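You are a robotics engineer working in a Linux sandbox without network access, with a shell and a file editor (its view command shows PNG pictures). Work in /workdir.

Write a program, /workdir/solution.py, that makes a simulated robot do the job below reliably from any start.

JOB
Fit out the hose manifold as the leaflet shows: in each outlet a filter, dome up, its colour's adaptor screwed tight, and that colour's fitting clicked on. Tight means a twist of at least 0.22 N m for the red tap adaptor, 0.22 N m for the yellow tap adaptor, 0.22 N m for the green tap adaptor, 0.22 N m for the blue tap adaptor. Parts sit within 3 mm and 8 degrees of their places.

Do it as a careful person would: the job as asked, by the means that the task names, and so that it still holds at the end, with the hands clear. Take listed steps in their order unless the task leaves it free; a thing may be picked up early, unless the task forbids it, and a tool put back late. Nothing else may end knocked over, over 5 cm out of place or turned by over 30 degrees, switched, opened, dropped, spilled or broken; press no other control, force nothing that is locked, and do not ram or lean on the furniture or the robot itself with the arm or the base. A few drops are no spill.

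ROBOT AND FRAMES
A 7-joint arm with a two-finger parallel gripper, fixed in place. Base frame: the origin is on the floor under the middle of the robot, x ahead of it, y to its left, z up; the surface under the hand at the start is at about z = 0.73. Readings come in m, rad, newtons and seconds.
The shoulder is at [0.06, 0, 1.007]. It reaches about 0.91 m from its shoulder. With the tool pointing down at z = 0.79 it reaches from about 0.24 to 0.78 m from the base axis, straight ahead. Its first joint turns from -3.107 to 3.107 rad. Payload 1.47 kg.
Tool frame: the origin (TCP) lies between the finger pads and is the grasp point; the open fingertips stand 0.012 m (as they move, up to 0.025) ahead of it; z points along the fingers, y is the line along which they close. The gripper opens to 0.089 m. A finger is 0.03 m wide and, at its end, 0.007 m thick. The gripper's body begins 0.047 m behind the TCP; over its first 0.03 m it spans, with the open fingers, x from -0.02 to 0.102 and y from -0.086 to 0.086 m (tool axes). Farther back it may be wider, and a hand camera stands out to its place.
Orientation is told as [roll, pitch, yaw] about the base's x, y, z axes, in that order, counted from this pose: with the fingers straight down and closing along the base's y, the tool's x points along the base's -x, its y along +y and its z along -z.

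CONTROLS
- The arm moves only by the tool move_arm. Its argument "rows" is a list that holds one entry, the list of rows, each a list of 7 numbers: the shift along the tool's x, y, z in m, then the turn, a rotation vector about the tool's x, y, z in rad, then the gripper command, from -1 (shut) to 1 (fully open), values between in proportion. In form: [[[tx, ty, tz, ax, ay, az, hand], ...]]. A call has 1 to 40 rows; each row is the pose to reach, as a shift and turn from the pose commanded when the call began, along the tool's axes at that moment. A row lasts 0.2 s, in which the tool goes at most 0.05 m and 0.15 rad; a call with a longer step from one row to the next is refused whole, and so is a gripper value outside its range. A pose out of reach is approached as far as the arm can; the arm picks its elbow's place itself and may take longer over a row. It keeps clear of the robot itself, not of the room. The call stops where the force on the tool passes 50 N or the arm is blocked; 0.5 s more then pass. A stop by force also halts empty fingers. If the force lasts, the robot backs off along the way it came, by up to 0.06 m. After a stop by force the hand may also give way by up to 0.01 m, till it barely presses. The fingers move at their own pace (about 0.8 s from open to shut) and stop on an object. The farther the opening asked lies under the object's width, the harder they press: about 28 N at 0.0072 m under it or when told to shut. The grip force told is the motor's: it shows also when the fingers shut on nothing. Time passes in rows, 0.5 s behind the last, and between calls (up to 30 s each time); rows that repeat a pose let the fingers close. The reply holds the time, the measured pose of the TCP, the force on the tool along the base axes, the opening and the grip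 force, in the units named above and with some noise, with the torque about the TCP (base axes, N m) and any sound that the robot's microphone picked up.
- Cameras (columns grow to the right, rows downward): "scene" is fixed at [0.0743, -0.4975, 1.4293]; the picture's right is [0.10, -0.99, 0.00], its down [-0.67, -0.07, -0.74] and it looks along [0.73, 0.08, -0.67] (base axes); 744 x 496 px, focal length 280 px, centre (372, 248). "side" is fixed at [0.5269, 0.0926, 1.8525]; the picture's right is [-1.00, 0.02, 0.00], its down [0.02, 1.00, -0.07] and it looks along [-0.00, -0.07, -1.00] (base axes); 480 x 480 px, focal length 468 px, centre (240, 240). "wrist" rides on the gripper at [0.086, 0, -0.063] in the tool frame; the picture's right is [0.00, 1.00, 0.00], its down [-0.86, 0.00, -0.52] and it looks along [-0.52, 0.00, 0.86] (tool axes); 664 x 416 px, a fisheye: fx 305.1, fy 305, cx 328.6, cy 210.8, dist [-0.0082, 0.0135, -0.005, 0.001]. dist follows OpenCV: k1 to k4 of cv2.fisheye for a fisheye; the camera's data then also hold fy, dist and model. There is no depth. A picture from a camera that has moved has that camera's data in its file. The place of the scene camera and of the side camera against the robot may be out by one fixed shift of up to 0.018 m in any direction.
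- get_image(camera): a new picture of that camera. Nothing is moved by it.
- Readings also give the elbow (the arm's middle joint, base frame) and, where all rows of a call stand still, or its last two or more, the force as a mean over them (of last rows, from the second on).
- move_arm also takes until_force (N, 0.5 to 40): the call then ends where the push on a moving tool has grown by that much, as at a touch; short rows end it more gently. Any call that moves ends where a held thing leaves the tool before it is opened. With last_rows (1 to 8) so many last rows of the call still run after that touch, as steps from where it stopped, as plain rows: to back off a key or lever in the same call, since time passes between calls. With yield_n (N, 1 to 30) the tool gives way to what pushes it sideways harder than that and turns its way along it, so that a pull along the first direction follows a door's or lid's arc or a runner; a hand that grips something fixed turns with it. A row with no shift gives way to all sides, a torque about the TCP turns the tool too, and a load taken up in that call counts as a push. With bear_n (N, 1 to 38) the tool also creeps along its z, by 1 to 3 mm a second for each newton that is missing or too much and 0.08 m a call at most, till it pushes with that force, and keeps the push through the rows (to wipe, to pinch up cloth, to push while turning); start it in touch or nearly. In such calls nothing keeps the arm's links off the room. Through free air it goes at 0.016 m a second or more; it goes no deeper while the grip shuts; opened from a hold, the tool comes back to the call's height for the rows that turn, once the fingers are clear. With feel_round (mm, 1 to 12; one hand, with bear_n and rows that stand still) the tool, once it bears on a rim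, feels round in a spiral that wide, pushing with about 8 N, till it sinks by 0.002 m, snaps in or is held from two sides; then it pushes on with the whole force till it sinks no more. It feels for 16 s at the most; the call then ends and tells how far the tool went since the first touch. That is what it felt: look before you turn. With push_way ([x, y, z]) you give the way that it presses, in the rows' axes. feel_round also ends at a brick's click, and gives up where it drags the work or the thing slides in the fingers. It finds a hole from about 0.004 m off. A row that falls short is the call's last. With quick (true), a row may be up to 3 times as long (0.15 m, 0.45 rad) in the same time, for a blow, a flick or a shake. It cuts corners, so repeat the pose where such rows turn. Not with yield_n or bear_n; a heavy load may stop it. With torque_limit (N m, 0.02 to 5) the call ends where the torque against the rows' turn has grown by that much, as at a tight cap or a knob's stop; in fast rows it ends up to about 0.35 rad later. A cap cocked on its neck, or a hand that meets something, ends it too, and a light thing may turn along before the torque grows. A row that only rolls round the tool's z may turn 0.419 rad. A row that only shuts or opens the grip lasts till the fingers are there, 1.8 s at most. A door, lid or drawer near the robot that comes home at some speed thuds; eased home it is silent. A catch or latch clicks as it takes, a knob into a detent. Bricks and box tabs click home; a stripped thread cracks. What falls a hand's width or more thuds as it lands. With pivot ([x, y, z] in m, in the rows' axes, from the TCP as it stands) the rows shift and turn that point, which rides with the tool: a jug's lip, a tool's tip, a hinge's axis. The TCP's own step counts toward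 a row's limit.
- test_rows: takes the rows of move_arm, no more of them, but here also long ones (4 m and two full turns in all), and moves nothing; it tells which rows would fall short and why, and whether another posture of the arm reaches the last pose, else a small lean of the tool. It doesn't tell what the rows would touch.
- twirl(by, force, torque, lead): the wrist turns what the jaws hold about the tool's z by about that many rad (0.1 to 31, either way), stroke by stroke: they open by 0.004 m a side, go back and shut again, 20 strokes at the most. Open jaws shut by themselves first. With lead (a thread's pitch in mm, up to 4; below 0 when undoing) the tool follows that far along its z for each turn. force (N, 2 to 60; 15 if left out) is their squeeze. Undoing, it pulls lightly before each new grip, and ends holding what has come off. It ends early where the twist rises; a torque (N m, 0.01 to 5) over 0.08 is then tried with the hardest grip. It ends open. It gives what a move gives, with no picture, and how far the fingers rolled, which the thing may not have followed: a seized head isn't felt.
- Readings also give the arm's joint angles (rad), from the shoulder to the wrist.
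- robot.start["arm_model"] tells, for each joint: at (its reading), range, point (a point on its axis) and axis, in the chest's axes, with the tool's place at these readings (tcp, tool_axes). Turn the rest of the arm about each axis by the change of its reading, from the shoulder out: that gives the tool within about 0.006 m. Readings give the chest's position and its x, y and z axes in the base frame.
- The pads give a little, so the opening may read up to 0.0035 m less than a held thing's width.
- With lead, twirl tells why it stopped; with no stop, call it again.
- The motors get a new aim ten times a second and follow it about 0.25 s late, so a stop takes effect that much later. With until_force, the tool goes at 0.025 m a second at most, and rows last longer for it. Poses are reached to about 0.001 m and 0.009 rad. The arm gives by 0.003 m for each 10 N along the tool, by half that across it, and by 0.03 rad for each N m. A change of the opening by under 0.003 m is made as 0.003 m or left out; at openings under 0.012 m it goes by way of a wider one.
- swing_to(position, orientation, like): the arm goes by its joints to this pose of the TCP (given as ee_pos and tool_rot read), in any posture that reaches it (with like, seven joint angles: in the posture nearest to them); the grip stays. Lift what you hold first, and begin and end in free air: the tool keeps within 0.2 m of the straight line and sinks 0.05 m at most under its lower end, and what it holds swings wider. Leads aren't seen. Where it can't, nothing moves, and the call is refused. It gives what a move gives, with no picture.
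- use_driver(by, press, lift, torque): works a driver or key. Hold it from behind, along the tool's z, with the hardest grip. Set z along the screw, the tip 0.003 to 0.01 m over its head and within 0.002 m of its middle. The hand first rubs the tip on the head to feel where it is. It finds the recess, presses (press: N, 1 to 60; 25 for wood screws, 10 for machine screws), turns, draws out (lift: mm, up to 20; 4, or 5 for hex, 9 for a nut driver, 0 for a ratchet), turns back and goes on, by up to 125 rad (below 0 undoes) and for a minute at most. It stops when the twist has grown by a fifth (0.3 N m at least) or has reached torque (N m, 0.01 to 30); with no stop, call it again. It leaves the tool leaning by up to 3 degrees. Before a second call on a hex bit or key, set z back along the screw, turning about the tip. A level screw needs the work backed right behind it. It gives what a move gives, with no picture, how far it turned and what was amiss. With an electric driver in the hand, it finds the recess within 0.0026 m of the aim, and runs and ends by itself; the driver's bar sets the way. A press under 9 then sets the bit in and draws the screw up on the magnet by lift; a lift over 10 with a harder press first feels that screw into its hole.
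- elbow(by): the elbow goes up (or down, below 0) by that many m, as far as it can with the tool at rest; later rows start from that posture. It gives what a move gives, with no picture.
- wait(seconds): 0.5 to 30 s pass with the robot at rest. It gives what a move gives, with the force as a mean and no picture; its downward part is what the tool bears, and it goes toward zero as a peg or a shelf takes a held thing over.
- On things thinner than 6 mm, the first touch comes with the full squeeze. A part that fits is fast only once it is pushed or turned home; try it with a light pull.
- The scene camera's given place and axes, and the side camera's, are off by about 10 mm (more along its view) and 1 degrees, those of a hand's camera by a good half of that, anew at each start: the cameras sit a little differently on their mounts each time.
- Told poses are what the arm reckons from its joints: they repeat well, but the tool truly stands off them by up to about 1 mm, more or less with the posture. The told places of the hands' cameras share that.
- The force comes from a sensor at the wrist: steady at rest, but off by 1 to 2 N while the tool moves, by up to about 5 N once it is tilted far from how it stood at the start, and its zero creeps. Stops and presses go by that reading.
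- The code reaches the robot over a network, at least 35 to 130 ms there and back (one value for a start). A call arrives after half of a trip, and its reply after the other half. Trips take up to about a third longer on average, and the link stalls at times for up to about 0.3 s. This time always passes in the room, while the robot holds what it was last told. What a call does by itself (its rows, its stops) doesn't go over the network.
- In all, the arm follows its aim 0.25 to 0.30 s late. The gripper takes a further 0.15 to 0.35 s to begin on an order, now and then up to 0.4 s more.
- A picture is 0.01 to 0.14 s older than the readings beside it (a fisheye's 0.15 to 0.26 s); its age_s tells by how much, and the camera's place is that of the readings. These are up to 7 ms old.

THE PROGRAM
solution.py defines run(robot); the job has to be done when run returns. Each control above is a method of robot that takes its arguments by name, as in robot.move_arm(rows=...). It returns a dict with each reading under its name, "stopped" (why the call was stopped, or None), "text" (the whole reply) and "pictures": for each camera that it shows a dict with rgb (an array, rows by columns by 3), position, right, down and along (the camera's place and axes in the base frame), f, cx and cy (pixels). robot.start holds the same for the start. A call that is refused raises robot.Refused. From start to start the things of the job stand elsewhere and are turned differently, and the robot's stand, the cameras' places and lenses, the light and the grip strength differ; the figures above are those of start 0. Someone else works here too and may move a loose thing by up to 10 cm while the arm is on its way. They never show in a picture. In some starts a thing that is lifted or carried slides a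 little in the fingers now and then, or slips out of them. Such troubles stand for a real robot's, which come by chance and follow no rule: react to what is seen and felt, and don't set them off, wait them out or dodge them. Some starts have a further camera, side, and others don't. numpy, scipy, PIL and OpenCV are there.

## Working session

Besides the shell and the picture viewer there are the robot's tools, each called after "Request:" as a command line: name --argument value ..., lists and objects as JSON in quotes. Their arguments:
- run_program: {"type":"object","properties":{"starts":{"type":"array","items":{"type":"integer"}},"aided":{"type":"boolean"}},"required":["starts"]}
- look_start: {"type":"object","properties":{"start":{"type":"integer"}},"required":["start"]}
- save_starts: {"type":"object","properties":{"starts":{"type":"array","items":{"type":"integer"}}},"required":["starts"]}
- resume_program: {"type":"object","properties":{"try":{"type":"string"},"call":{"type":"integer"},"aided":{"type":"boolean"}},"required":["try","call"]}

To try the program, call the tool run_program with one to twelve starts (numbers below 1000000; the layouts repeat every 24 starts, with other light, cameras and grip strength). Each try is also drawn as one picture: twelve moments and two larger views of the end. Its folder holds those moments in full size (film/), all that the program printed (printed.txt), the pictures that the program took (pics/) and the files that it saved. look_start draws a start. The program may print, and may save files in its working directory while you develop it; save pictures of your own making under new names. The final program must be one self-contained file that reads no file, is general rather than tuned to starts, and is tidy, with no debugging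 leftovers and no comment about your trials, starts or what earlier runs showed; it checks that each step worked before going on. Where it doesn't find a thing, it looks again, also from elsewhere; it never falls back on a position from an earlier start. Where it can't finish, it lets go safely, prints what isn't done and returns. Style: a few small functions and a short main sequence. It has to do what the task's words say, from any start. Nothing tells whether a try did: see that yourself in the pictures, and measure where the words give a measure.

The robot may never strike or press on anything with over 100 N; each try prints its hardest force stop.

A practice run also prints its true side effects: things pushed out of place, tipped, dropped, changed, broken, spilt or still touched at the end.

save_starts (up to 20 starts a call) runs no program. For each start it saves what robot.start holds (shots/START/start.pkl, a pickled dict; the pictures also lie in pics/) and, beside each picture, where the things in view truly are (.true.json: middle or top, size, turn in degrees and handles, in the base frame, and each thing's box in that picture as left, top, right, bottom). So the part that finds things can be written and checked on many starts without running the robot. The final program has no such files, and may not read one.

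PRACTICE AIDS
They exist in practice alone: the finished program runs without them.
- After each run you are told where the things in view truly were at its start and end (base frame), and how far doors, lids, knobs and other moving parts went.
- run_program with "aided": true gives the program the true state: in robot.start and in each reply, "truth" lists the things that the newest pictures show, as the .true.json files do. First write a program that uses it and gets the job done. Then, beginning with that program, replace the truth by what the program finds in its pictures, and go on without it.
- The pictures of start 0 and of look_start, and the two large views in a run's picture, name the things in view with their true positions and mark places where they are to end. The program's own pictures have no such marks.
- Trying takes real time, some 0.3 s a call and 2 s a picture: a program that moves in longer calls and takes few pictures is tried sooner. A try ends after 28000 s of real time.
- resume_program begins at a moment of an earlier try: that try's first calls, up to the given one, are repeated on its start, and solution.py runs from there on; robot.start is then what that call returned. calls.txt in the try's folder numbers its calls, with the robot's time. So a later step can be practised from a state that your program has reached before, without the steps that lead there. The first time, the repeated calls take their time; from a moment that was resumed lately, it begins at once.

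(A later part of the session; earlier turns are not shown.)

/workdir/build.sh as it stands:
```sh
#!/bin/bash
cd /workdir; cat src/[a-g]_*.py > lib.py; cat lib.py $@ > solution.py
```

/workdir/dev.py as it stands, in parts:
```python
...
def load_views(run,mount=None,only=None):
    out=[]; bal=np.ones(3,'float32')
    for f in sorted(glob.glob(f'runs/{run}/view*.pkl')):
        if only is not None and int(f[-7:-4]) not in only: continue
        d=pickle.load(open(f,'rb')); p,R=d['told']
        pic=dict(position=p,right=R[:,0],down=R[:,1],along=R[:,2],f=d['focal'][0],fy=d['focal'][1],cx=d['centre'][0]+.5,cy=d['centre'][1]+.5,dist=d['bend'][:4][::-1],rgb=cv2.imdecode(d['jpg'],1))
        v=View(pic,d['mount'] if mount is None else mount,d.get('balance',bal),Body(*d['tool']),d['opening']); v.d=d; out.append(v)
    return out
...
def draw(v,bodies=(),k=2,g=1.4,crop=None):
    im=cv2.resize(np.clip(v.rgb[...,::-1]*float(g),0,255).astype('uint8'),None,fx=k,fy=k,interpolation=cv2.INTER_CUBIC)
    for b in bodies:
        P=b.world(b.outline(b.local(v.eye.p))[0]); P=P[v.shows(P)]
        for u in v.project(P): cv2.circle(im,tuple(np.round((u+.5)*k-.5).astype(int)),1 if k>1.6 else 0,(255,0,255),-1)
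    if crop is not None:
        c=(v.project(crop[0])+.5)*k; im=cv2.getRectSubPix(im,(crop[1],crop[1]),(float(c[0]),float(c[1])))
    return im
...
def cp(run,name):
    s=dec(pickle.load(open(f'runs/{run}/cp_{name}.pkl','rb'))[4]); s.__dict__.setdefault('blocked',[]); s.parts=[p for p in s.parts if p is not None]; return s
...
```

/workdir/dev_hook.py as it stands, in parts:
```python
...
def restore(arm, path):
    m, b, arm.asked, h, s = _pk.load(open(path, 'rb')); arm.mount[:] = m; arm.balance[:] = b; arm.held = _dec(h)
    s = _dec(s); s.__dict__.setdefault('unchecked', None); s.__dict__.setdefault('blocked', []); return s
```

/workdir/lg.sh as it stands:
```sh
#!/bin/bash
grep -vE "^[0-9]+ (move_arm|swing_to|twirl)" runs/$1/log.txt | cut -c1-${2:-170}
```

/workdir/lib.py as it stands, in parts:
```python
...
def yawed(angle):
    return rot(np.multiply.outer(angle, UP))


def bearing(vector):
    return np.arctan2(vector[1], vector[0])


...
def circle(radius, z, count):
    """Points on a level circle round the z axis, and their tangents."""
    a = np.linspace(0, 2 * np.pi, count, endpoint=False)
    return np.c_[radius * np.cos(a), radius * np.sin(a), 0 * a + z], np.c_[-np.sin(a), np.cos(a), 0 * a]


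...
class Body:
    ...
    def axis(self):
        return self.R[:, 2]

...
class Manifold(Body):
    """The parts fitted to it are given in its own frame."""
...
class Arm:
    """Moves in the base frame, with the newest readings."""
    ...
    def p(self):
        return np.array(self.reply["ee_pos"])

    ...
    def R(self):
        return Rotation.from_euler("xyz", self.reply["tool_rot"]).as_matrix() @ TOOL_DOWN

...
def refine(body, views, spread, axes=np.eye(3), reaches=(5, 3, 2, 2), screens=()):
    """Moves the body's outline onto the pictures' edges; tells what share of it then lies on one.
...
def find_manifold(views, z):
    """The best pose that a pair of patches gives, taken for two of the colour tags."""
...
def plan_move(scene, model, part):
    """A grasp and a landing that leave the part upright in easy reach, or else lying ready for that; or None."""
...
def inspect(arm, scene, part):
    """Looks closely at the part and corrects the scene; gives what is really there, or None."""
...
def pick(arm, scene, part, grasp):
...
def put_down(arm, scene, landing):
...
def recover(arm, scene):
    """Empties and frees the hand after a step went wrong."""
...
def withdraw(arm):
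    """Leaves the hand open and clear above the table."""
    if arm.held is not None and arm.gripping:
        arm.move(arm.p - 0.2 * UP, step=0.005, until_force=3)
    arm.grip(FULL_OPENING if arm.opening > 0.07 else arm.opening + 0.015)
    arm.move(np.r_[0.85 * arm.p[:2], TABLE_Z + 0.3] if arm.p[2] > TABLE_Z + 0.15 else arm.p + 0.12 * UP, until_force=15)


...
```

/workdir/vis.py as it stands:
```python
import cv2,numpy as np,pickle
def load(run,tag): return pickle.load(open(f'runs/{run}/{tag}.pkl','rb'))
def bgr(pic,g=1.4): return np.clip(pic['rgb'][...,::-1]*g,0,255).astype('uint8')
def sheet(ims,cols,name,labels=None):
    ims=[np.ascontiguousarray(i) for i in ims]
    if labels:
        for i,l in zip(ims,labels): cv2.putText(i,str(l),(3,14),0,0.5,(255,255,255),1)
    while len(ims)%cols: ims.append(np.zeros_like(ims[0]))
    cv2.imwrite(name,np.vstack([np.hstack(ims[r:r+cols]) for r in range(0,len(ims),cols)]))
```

Request:
resume_program --try "023_start10" --call 206

```text
start 10: the program ran to its end; ended at 570 s after 108 calls; force stops 0; side effects: none; picture: runs/025_start10/film.png
truly, at the start (base frame, m): hose manifold middle [0.558, 0.032, 0.771], turned -92.0 degrees; filter washer middle [0.642, 0.381, 0.749], turned 157.0 degrees; filter washer middle [0.477, 0.117, 0.749], turned -106.0 degrees; filter washer middle [0.559, 0.236, 0.749], turned 65.0 degrees; filter washer middle [0.603, -0.287, 0.749], turned 124.0 degrees; red tap adaptor middle [0.654, -0.036, 0.76], turned -108.0 degrees; red hose coupler middle [0.714, 0.32, 0.758], turned 149.0 degrees; yellow tap adaptor middle [0.644, 0.287, 0.76], turned 113.0 degrees; yellow drip reducer middle [0.778, -0.342, 0.758], turned 147.0 degrees; green tap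 adaptor middle [0.767, 0.147, 0.76], turned 132.0 degrees; green end stop middle [0.665, 0.151, 0.758], turned 108.0 degrees; blue tap adaptor middle [0.655, 0.024, 0.76], turned -130.0 degrees; blue hose coupler middle [0.645, -0.119, 0.758], turned -68.0 degrees; hose manifold board middle [0.628, 0.028, 0.736], turned -92.0 degrees
truly, at the end (base frame, m): hose manifold middle [0.558, 0.032, 0.771], turned -92.0 degrees; filter washer middle [0.558, 0.064, 0.795], turned 123.0 degrees; filter washer middle [0.555, -0.076, 0.795], turned 40.0 degrees; filter washer middle [0.56, 0.135, 0.795], turned -171.0 degrees; filter washer middle [0.557, -0.004, 0.795], turned -124.0 degrees; red tap adaptor middle [0.654, -0.036, 0.76], turned -108.0 degrees; red hose coupler middle [0.714, 0.32, 0.758], turned 149.0 degrees; yellow tap adaptor middle [0.644, 0.287, 0.76], turned 113.0 degrees; yellow drip reducer middle [0.778, -0.342, 0.758], turned 147.0 degrees; green tap adaptor middle [0.767, 0.147, 0.76], turned 132.0 degrees; green end stop middle [0.665, 0.151, 0.758], turned 108.0 degrees; blue tap adaptor middle [0.655, 0.024, 0.76], turned -130.0 degrees; blue hose coupler middle [0.645, -0.119, 0.758], turned -68.0 degrees; hose manifold board middle [0.628, 0.028, 0.736], turned -92.0 degrees
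```

Request:
resume_program --try "023_start7" --call 1771

```text
start 7: the program ran to its end; ended at 6256 s after 1340 calls; force stops 1, the hardest at 50 N; side effects: none; picture: runs/026_start7/film.png
truly, at the start (base frame, m): hose manifold middle [0.522, 0.262, 0.771], turned -105.0 degrees; filter washer middle [0.74, 0.141, 0.749], turned 47.0 degrees; filter washer middle [0.665, 0.402, 0.749], turned 61.0 degrees; filter washer middle [0.569, -0.168, 0.749], turned 101.0 degrees; filter washer middle [0.504, 0.035, 0.749], turned 151.0 degrees; red tap adaptor middle [0.705, -0.064, 0.76], turned -118.0 degrees; red hose coupler middle [0.721, 0.462, 0.758], turned 117.0 degrees; yellow tap adaptor middle [0.614, 0.06, 0.76], turned 78.0 degrees; yellow drip reducer middle [0.558, 0.04, 0.758], turned -141.0 degrees; green tap adaptor middle [0.7, -0.192, 0.76], turned 101.0 degrees; green end stop middle [0.658, 0.257, 0.758], turned 114.0 degrees; blue tap adaptor middle [0.729, 0.196, 0.76], turned 114.0 degrees; blue hose coupler middle [0.501, -0.076, 0.758], turned -177.0 degrees; hose manifold board middle [0.614, 0.12, 0.736], turned -93.0 degrees
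truly, at the end (base frame, m): hose manifold middle [0.529, 0.264, 0.771], turned -104.0 degrees; filter washer middle [0.505, 0.196, 0.792], turned -164.0 degrees; filter washer middle [0.52, 0.228, 0.795], turned -160.0 degrees; filter washer middle [0.537, 0.296, 0.795], turned -73.0 degrees; filter washer middle [0.554, 0.363, 0.795], turned -48.0 degrees; red tap adaptor middle [0.554, 0.363, 0.814], turned -117.0 degrees; red hose coupler middle [0.554, 0.364, 0.844], turned -153.0 degrees; yellow tap adaptor middle [0.537, 0.296, 0.814], turned 52.0 degrees; yellow drip reducer middle [0.537, 0.296, 0.843], turned -91.0 degrees; green tap adaptor middle [0.635, -0.122, 0.758], turned -171.0 degrees; green end stop middle [0.52, 0.227, 0.816], turned -49.0 degrees; blue tap adaptor middle [0.728, 0.183, 0.76], turned -63.0 degrees; blue hose coupler middle [0.503, -0.075, 0.758], turned -178.0 degrees; hose manifold board middle [0.616, 0.12, 0.736], turned -93.0 degrees; hose manifold leaflet middle [0.92, 0.155, 0.863], turned -91.0 degrees
green outlet, end stop: the end stop would not click on
green outlet, end stop: the end stop would not click on
green outlet, end stop: the end stop would not click on
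green outlet, end stop: the green end stop has shifted in the fingers
green outlet, end stop: the end stop would not click on
green outlet, end stop: the end stop would not click on
green outlet, end stop: the end stop would not click on
green outlet, end stop: the end stop would not click on
green outlet, end stop: the end stop would not click on
green outlet, end stop: the end stop would not click on
gave up it was tried ten times
```

```bash
cd /workdir; ./lg.sh 026_start7 200 | grep -v "^press\|^short" | head -50; grep -n "force" runs/026_start7/log.txt | grep -v until_force | cut -c1-220 | head; grep -n "50 N\|passed\|the force" runs/026_start7/log.txt | cut -c1-220 | head; ./lg.sh 025_start10 200
```

```text
nothing green end stop [0.8081 0.4134 0.7464] 0.1 0
inspect green end stop 0.99 [0.6584 0.2564 0.7577] [0. 0. 1.] 9
pick green end stop [-0.0311 -0.2963  0.    ] 0.92 0.98 11
held green end stop [-0.0001 -0.      0.0147] [-0. -0. -1.] | 1.81 [ 0.0014  0.5155 -0.5326] 0.00 | 1.85 [ 0.3836  0.5371 -0.7877] 0.00 12
top -0.005785020276497188
pull -0.07 0.0030000000000000027
top -0.0066850202764972
pull -0.0 0.0030999999999999917
top -0.006085020276497155
pull -0.01 0.0032999999999999696
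TROUBLE the end stop would not click on
pull -0.12 0.0020999999999999908
held green end stop [0.     0.     0.0149] [ 0. -0. -1.] | 0.83 [ 0.0001 -0.1511 -0.1405] 0.00 | 1.27 [0.7631 0.5163 9.193 ] 0.30 16
held green end stop [0.0008 0.0005 0.0241] [ 0.2916 -0.0012 -0.9566] | 1.07 [-0.0995 -0.3705  0.3237] 0.00 | 1.82 [-1.7498 -0.4912  9.7443] 0.29 17
put 0.0032500339900380926
inspect green end stop 0.97 [0.6117 0.2054 0.7577] [ 0. -0.  1.] 21
pick green end stop [-0.2117 -0.0387  0.    ] 0.88 0.97 23
held green end stop [-0.0004  0.      0.0149] [ 0. -0. -1.] | 1.86 [ 0.0004  0.6832 -0.0752] 0.00 | 1.93 [ 0.4186  0.7259 -0.3346] 0.00 24
top -0.006128322565888911
pull -0.26 0.0030999999999999917
top -0.005328322565888999
pull -0.05 0.0027999999999999137
top -0.006528322565888978
pull -0.09 0.0029000000000000137
TROUBLE the end stop would not click on
pull -0.27 0.0028999999999999027
held green end stop [0.     0.     0.0149] [ 0. -0. -1.] | 0.80 [ 0.     -0.1119 -0.1822] 0.00 | 1.26 [1.6327 0.2311 9.0355] 0.79 28
held green end stop [0.0016 0.0002 0.024 ] [ 0.7128  0.0002 -0.7014] | 1.09 [-0.2895 -0.3068  0.2848] 0.00 | 1.49 [0.7825 0.1793 2.0487] 0.15 29
put 0.011467147011220757
inspect green end stop 0.86 [0.6188 0.1532 0.7579] [ 0.5107 -0.8598 -0.0052] 33
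relay green end stop [0.6188 0.1532 0.7579] [ 0.5107 -0.8598 -0.0052] tool z [-0.2183  0.3674 -0.9041] -> [0.6144 0.1606 0.7577] [0. 0. 1.] [-0.4532  0.7849 -0.4226]
pick green end stop [ 0.134  -0.4594 -0.    ] 0.94 0.97 35
REFUSED [0.051 0.595 0.042 1.531 0.393 1.241 0.953] [-0.1471  0.9937  0.0898  1.1262  0.8007  1.7748 -2.3202]
held green end stop [-0.0038 -0.      0.0203] [ 0.907  -0.     -0.4212] | 1.81 [ 0.9837  0.4588 -0.4557] 0.00 | 1.94 [0.8045 0.4132 0.0217] 0.02 36
put 0.0017294495738042759
inspect green end stop 0.97 [0.6142 0.1615 0.7577] [ 0. -0.  1.] 37
pick green end stop [-0.3779 -0.1866  0.    ] 0.87 0.97 39
held green end stop [0.     0.     0.0148] [-0.001 -0.    -1.   ] | 1.89 [ 0.0002  0.4686 -0.3323] 0.00 | 1.90 [ 0.1779  0.4817 -0.4341] 0.01 40
top -0.005788001388944086
pull -0.01 0.0032999999999999696
top -0.005888001388944075
pull 0.23 0.0029000000000000137
top -0.00638800138894402
pull 0.09 0.0031000000000001027
TROUBLE the end stop would not click on
pull 0.16 0.0029000000000000137
held green end stop [0.     0.     0.0149] [ 0. -0. -1.] | 0.81 [ 0.0001 -0.2385  0.0531] 0.00 | 1.27 [ 1.0246 -0.1518  9.3003] 0.32 44
held green end stop [ 0.001  -0.0002  0.0242] [ 0.3157  0.0013 -0.9489] | 1.09 [-0.1906 -0.6154  0.578 ] 0.00 | 1.46 [0.0101 0.0546 4.227 ] 0.60 45
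put 0.007882879233860662
inspect green end stop 0.87 [0.6197 0.1547 0.7579] [ 0.4838 -0.8752  0.0004] 49
213:201 move_arm 10  t 4285.6 [0.5142 0.2254 0.8569] w 0.0097 F [-0.3 -1.8  3. ] g 0.2 stopped in row 7: the force on the tool passed its limit at  
160:150 move_arm 14 {'until_force': 3} t 4199.3 [0.6192 0.1927 0.7937] w 0.0316 F [ 0.6 -1.2  0.7] g 27.9 stopped in row 7: the force on the tool changed by as much a 
213:201 move_arm 10  t 4285.6 [0.5142 0.2254 0.8569] w 0.0097 F [-0.3 -1.8  3. ] g 0.2 stopped in row 7: the force on the tool passed its limit at  
314:283 move_arm 12 {'until_force': 5} t 4426.2 [0.6251 0.1409 0.7826] w 0.032 F [ 0.9 -1.2  0.9] g 27.3 stopped in row 12: the force on the tool changed by as much  
341:319 move_arm 14 {'until_force': 3} t 4500.4 [0.6226 0.1463 0.7704] w 0.0316 F [ 1.2 -1.2  0.8] g 27.9 stopped in row 9: the force on the tool changed by as much a 
492:442 move_arm 12 {'until_force': 5} t 4709.4 [0.6263 0.1407 0.782 ] w 0.0316 F [ 1.1 -1.5  0.7] g 27.7 stopped in row 12: the force on the tool changed by as much  
519:478 move_arm 14 {'until_force': 3} t 4781.6 [0.6224 0.1458 0.7762] w 0.0316 F [ 1.  -1.7  0.7] g 27.9 stopped in row 5: the force on the tool changed by as much a 
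545:509 move_arm 14 {'until_force': 3} t 4834.6 [0.4145 0.3204 0.7648] w 0.0316 F [ 0.4 -1.3  0. ] g 28.1 stopped in row 11: the force on the tool changed by as much  
702:645 move_arm 14 {'until_force': 3} t 5066.0 [0.627  0.1401 0.779 ] w 0.032 F [ 1.2 -1.8  0.5] g 27.8 stopped in row 5: the force on the tool changed by as much a 
729:681 move_arm 14 {'until_force': 3} t 5136.6 [0.6144 0.145  0.7728] w 0.032 F [ 1.3 -2.1  0.3] g 27.8 stopped in row 8: the force on the tool changed by as much a 
885:809 move_arm 14 {'until_force': 3} t 5352.2 [0.4142 0.3203 0.7792] w 0.0312 F [ 0.9 -1.3 -0.1] g 27.6 stopped in row 10: the force on the tool changed by as much  
inspect filter 0.82 [0.3937 0.1469 0.7369] [-0.2387  0.8298 -0.5044] 7
relay filter [0.3937 0.1469 0.7369] [-0.2387  0.8298 -0.5044] tool z [ 0.2127 -0.7393 -0.6389] -> [0.4266 0.1085 0.7537] [0.     0.6442 0.7648] [ 0.      0.4984 -0.867 ]
pick filter [ 0.4071  0.2622 -0.    ] 0.9 0.86 9
put -0.0024226163548219937
inspect filter 0.96 [0.4251 0.0955 0.7374] [0. 0. 1.] 11
pick filter [ 0.3604  0.036  -0.    ] 0.81 0.91 13
short filter [0. 0. 0.] 6.0
seat filter [-0.8308  0.2372 -0.0282] [ 0.0025 -0.0033  1.    ] 0.76 15
inspect filter 0.95 [0.5965 0.2165 0.7494] [0. 0. 1.] 17
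pick filter [ 0.1363  0.3439 -0.    ] 0.81 0.61 19
short filter [0. 0. 0.] 5.3
seat filter [0.5406 0.0992 0.0547] [ 0.0007 -0.0025  1.    ] 0.65 21
```

```bash
cd /workdir; sed -n 180,218p runs/026_start7/log.txt | cut -c1-200; head -3 runs/026_start7/calls.txt; wc -l runs/023_start7/calls.txt; grep -c "^[0-9]" runs/023_start7/log.txt; tail -2 runs/023_start7/log.txt | cut -c1-150; tail -2 runs/023_start7/calls.txt
```

```text
179 swing_to   t 4249.7 [0.5132 0.2281 0.8903] w 0.032 F [ 0.5 -1.2 -0.1] g 27.6  
held green end stop [-0.0004  0.      0.0149] [ 0. -0. -1.] | 1.86 [ 0.0004  0.6832 -0.0752] 0.00 | 1.93 [ 0.4186  0.7259 -0.3346] 0.00 24
182 move_arm 1  t 4255.2 [0.5126 0.2275 0.8903] w 0.032 F [ 0.6 -1.2  0. ] g 27.5  
183 move_arm 11 {'until_force': 5} t 4258.0 [0.5126 0.2274 0.8368] w 0.0316 F [ 0.6 -1.1  0.1] g 28.2  
184 move_arm 7 {'until_force': 3} t 4260.1 [0.5128 0.2277 0.8427] w 0.0316 F [ 0.6 -1.  -0.2] g 28.2  
short end stop [0. 0. 0.] -6.0
185 move_arm 2  t 4261.5 [0.5128 0.2276 0.8426] w 0.0519 F [ 0.7 -1.   0. ] g 0.0  
186 move_arm 4  t 4263.0 [0.5126 0.2279 0.9027] w 0.0519 F [ 0.5 -0.8  0.2] g 0.1  
187 move_arm 2  t 4264.7 [0.5128 0.2278 0.9027] w 0.0105 F [ 0.4 -0.9  0.1] g 0.0  
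188 move_arm 1  t 4265.5 [0.5134 0.2286 0.9027] w 0.0105 F [ 0.6 -1.   0.1] g 0.0  
189 move_arm 6 {'until_force': 5} t 4267.4 [0.5132 0.2284 0.8754] w 0.0105 F [ 0.6 -1.   0.3] g 0.1  
190 move_arm 14 {'until_force': 3} t 4270.8 [0.5133 0.2286 0.8624] w 0.0105 F [ 0.8 -1.3  0.3] g 0.0  
top -0.006128322565888911
191 move_arm 3  t 4272.1 [0.5135 0.2289 0.8594] w 0.0105 F [ 0.7 -1.2  0.5] g 0.1  
press [ 0.81 -1.12  0.51] 
192 move_arm 3  t 4273.4 [0.5142 0.2279 0.8571] w 0.0105 F [ 0.6 -0.7  1.9] g 0.3  
press [ 0.49 -0.83  1.59] 
193 move_arm 3  t 4274.8 [0.5143 0.228  0.8571] w 0.0105 F [-1.2 -1.7  6.3] g 0.1  
press [-1.22 -1.67  6.2 ] 
194 move_arm 3  t 4276.1 [0.5142 0.228  0.857 ] w 0.0105 F [-2.1 -1.9 10.8] g 0.0  
press [-2.08 -1.85 10.86] 
195 move_arm 3  t 4277.3 [0.5142 0.228  0.857 ] w 0.0105 F [-2.7 -1.8 15.3] g 0.1  
press [-2.7  -1.78 15.34] 
196 move_arm 3  t 4278.6 [0.5142 0.2279 0.857 ] w 0.0105 F [-3.4 -1.7 19.8] g 0.0  
press [-3.36 -1.7  19.8 ] 
197 move_arm 3  t 4279.9 [0.5142 0.2279 0.857 ] w 0.0105 F [-4.1 -1.5 24.4] g 0.1  
press [-4.08 -1.66 24.35] 
198 move_arm 3  t 4281.1 [0.5141 0.2278 0.857 ] w 0.0105 F [-4.2 -1.9 28.8] g 0.1  
press [-4.17 -2.05 28.8 ] 
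199 move_arm 3  t 4282.4 [0.514  0.2276 0.857 ] w 0.0109 F [-3.5 -1.1 32.6] g 1.5  
press [-3.66 -1.12 32.64] 
200 move_arm 3  t 4283.6 [0.514  0.2277 0.8569] w 0.0109 F [-4.6 -2.7 37.5] g 0.2  
press [-4.57 -2.63 37.55] 
201 move_arm 10  t 4285.6 [0.5142 0.2254 0.8569] w 0.0097 F [-0.3 -1.8  3. ] g 0.2 stopped in row 7: the force on the tool passed its limit at  
202 move_arm 4  t 4287.1 [0.5129 0.2285 0.9024] w 0.0101 F [ 0.6 -1.1 -0.1] g 0.1  
203 move_arm 2  t 4288.8 [0.5131 0.2284 0.9024] w 0.0519 F [ 0.7 -1.1  0. ] g 0.1  
204 move_arm 13 {'until_force': 6} t 4292.0 [0.5132 0.229  0.8418] w 0.0519 F [ 0.7 -1.1  0.1] g 0.1  
205 move_arm 2  t 4293.6 [0.5132 0.2291 0.8421] w 0.032 F [ 0.6 -1.   0.6] g 27.6  
206 move_arm 4  t 4295.1 [0.5133 0.2291 0.8452] w 0.032 F [ 0.9 -1.1  0.3] g 27.7  
1 4.4 s swing_to
2 5.5 s wait
3 5.7 s get_image
1943 runs/023_start7/calls.txt
1007
1944 move_arm 2  t 4320.5 [0.4945 0.1598 0.9085] w 0.0659 F [ 0.9 -1.   0. ] g 0.0  
1945 move_arm 6 {'until_force': 15} t 4327.0 [0.4196 0.1359 1.0302] w 0.0659 F [ 0.7 -1.4  0.1] g 0.1  
1942 4320.5 s move_arm
1943 4327.0 s move_arm
```

```bash
cd /workdir; cat > exp12.py <<'EOF'

def run(robot):
    global side_grasps
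    arm = Arm(robot)
    scene = restore(arm, '/workdir/runs/022_start12/cp_0.pkl')
    side_grasps = lambda *a: []
    done = set()
    for part in list(scene.parts):
        if abs(part.axis[2]) < 0.5 and part.kind.name not in done and part in scene.parts:
            try:
                seen = inspect(arm, scene, part)
                plan = plan_move(scene, arm.model, seen)
                print(seen, seen.p, seen.axis, plan and (plan[0].width, plan[1].part.p, plan[1].part.axis))
                if plan:
                    done.add(part.kind.name)
                    pick(arm, scene, seen, plan[0]); print(' opening', arm.opening); put_down(arm, scene, plan[1])
                    seen = inspect(arm, scene, scene.parts[0]); print('  ->', seen and (seen.p, seen.axis))
            except Trouble as t:
                print('trouble', t); recover(arm, scene)
    withdraw(arm)
EOF
./build.sh dev_hook.py exp12.py
```

```text
(no output)
```

Request:
resume_program --try "022_start12" --call 45

```text
start 12: the program ran to its end; ended at 246 s after 97 calls; force stops 0; side effects: none; picture: runs/027_start12/film.png
truly, at the start (base frame, m): hose manifold middle [0.503, -0.009, 0.771], turned 105.0 degrees; filter washer middle [0.663, 0.229, 0.749], turned 136.0 degrees; filter washer middle [0.743, -0.11, 0.749], turned -79.0 degrees; filter washer middle [0.787, -0.349, 0.744], turned -126.0 degrees; filter washer middle [0.582, -0.294, 0.749], turned -91.0 degrees; red tap adaptor middle [0.727, -0.209, 0.76], turned 146.0 degrees; red hose coupler middle [0.662, 0.056, 0.758], turned 81.0 degrees; yellow tap adaptor middle [0.763, 0.155, 0.76], turned 57.0 degrees; yellow drip reducer middle [0.526, -0.282, 0.758], turned -140.0 degrees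; green tap adaptor middle [0.739, 0.019, 0.76], turned 154.0 degrees; green end stop middle [0.662, 0.306, 0.758], turned 42.0 degrees; blue tap adaptor middle [0.653, -0.11, 0.76], turned 109.0 degrees; blue hose coupler middle [0.629, -0.31, 0.758], turned 100.0 degrees; hose manifold board middle [0.625, -0.067, 0.736], turned -91.0 degrees
truly, at the end (base frame, m): hose manifold middle [0.503, -0.009, 0.771], turned 105.0 degrees; filter washer middle [0.663, 0.229, 0.749], turned 136.0 degrees; filter washer middle [0.743, -0.11, 0.749], turned -79.0 degrees; filter washer middle [0.787, -0.349, 0.744], turned -126.0 degrees; filter washer middle [0.582, -0.294, 0.749], turned -91.0 degrees; red tap adaptor middle [0.727, -0.209, 0.76], turned 146.0 degrees; red hose coupler middle [0.662, 0.056, 0.758], turned 81.0 degrees; yellow tap adaptor middle [0.763, 0.155, 0.76], turned 57.0 degrees; yellow drip reducer middle [0.506, -0.269, 0.758], turned -59.0 degrees; green tap adaptor middle [0.624, 0.134, 0.76], turned -179.0 degrees; green end stop middle [0.662, 0.306, 0.758], turned 42.0 degrees; blue tap adaptor middle [0.653, -0.11, 0.76], turned 109.0 degrees; blue hose coupler middle [0.625, -0.226, 0.758], turned 125.0 degrees; hose manifold board middle [0.625, -0.067, 0.736], turned -91.0 degrees; hose manifold leaflet middle [0.909, -0.052, 0.863], turned -91.0 degrees
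green adaptor [0.739  0.0185 0.7599] [-0.4451 -0.8954 -0.0095] (np.float64(0.04666969780139024), array([0.6247, 0.1332, 0.7596]), array([ 0.    , -1.    , -0.0095]))
 opening 0.0464
  -> (array([0.6237, 0.1331, 0.7592]), array([-0.0002, -0.9999, -0.0118]))
blue coupler [ 0.629  -0.3098  0.7578] [-0.9961 -0.0627 -0.0628] (np.float64(0.051666747980627425), array([ 0.6247, -0.2268,  0.7576]), array([ 0.5297,  0.8466, -0.0519]))
 opening 0.0507
  -> (array([ 0.6247, -0.2267,  0.7576]), array([ 0.5156,  0.8543, -0.0661]))
yellow reducer [ 0.5261 -0.2824  0.7579] [ 0.6373 -0.7706  0.0018] (np.float64(0.05153352951252421), array([ 0.5047, -0.2668,  0.7577]), array([0.866 , 0.5   , 0.0018]))
 opening 0.0519
  -> (array([ 0.5062, -0.2695,  0.7576]), array([0.8638, 0.5035, 0.0177]))
filter [ 0.582  -0.2946  0.7494] [ 0. -0.  1.] None
```

```bash
cd /workdir; cat > t17.py <<'EOF'
from dev import *
run='023_start10'
sc=cp(run,'8')
n=len(glob.glob(f'runs/{run}/view*.pkl'))
vs=load_views(run,only=range(n-6,n)); ims=[]
for k in (0,3):
    views=vs[k:k+3]
    guesses = [guess for guess in (sc.manifold, find_manifold(views, sc.board.p[2])) if guess is not None]
    best=None
    for shift, guess in product(np.vstack([np.zeros(3), circle(0.008, 0, 6)[0]]), guesses):
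        seen = Manifold([*(guess.p + shift)[:2], sc.board.p[2]], yawed(bearing(guess.R[:, 0])), sc.manifold.fitted)
        s=refine(seen, views, [0.005, 0.005, 0.002, 0.01, 0.01, 0.03], reaches=(8, 5, 3, 2, 2))
        print(k, shift, round(s,2), seen.p, round(bearing(seen.R[:,0]),3))
        if best is None and s>0.52: best=seen
    ims+=[draw(v,[best or sc.manifold],k=1,g=1.2) for v in views]
sheet(ims,3,'v/a.png')
EOF
python t17.py
```

```text
0 [0. 0. 0.] 0.79 [0.5565 0.0306 0.7419] -1.604
0 [0. 0. 0.] 0.25 [0.5654 0.0261 0.7418] -1.517
0 [0.008 0.    0.   ] 0.3 [0.5638 0.0314 0.7417] -1.576
0 [0.008 0.    0.   ] 0.23 [0.5709 0.0246 0.742 ] -1.511
0 [0.004  0.0069 0.    ] 0.67 [0.5564 0.0309 0.7416] -1.601
0 [0.004  0.0069 0.    ] 0.3 [0.5685 0.0345 0.7417] -1.493
0 [-0.004   0.0069  0.    ] 0.79 [0.5565 0.0306 0.7419] -1.604
0 [-0.004   0.0069  0.    ] 0.37 [0.5608 0.0321 0.7417] -1.558
0 [-0.008  0.     0.   ] 0.79 [0.5565 0.0306 0.7419] -1.604
0 [-0.008  0.     0.   ] 0.29 [0.5582 0.0293 0.7414] -1.551
0 [-0.004  -0.0069  0.    ] 0.79 [0.5565 0.0305 0.742 ] -1.604
0 [-0.004  -0.0069  0.    ] 0.22 [0.5628 0.0173 0.7422] -1.543
0 [ 0.004  -0.0069  0.    ] 0.8 [0.5566 0.0305 0.742 ] -1.604
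0 [ 0.004  -0.0069  0.    ] 0.24 [0.5671 0.0181 0.7419] -1.507
3 [0. 0. 0.] 0.79 [0.5565 0.0305 0.7421] -1.604
3 [0. 0. 0.] 0.36 [0.5645 0.0335 0.7416] -1.521
3 [0.008 0.    0.   ] 0.78 [0.5565 0.0305 0.7422] -1.604
3 [0.008 0.    0.   ] 0.31 [0.5699 0.0345 0.7422] -1.49
3 [0.004  0.0069 0.    ] 0.79 [0.5565 0.0306 0.7421] -1.603
3 [0.004  0.0069 0.    ] 0.29 [0.5694 0.0382 0.7416] -1.482
3 [-0.004   0.0069  0.    ] 0.78 [0.5565 0.0306 0.7421] -1.603
3 [-0.004   0.0069  0.    ] 0.27 [0.5612 0.0375 0.7415] -1.551
3 [-0.008  0.     0.   ] 0.79 [0.5565 0.0305 0.7421] -1.604
3 [-0.008  0.     0.   ] 0.75 [0.5565 0.0306 0.742 ] -1.601
3 [-0.004  -0.0069  0.    ] 0.78 [0.5565 0.0305 0.7421] -1.604
3 [-0.004  -0.0069  0.    ] 0.47 [0.5588 0.0314 0.7417] -1.574
3 [ 0.004  -0.0069  0.    ] 0.78 [0.5565 0.0305 0.7421] -1.604
3 [ 0.004  -0.0069  0.    ] 0.25 [0.5692 0.0275 0.7421] -1.487
```

View /workdir/v/a.png

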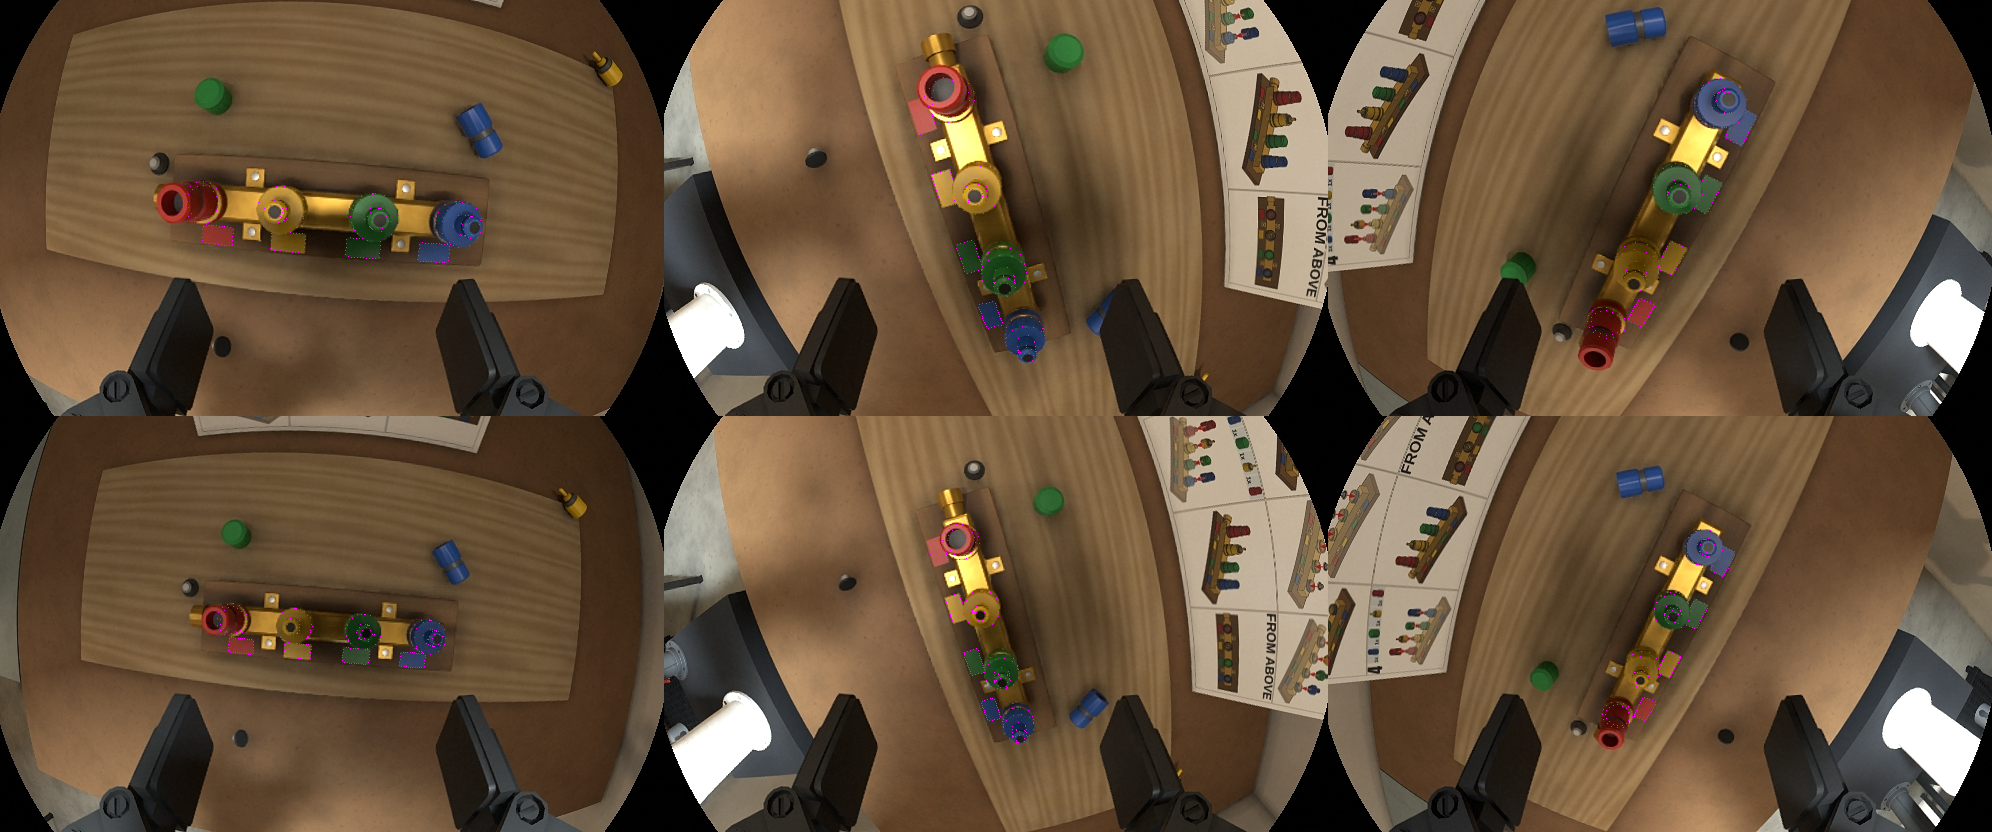

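```bash
cd /workdir; ./build.sh dev_hook.py
```

```text
(no output)
```

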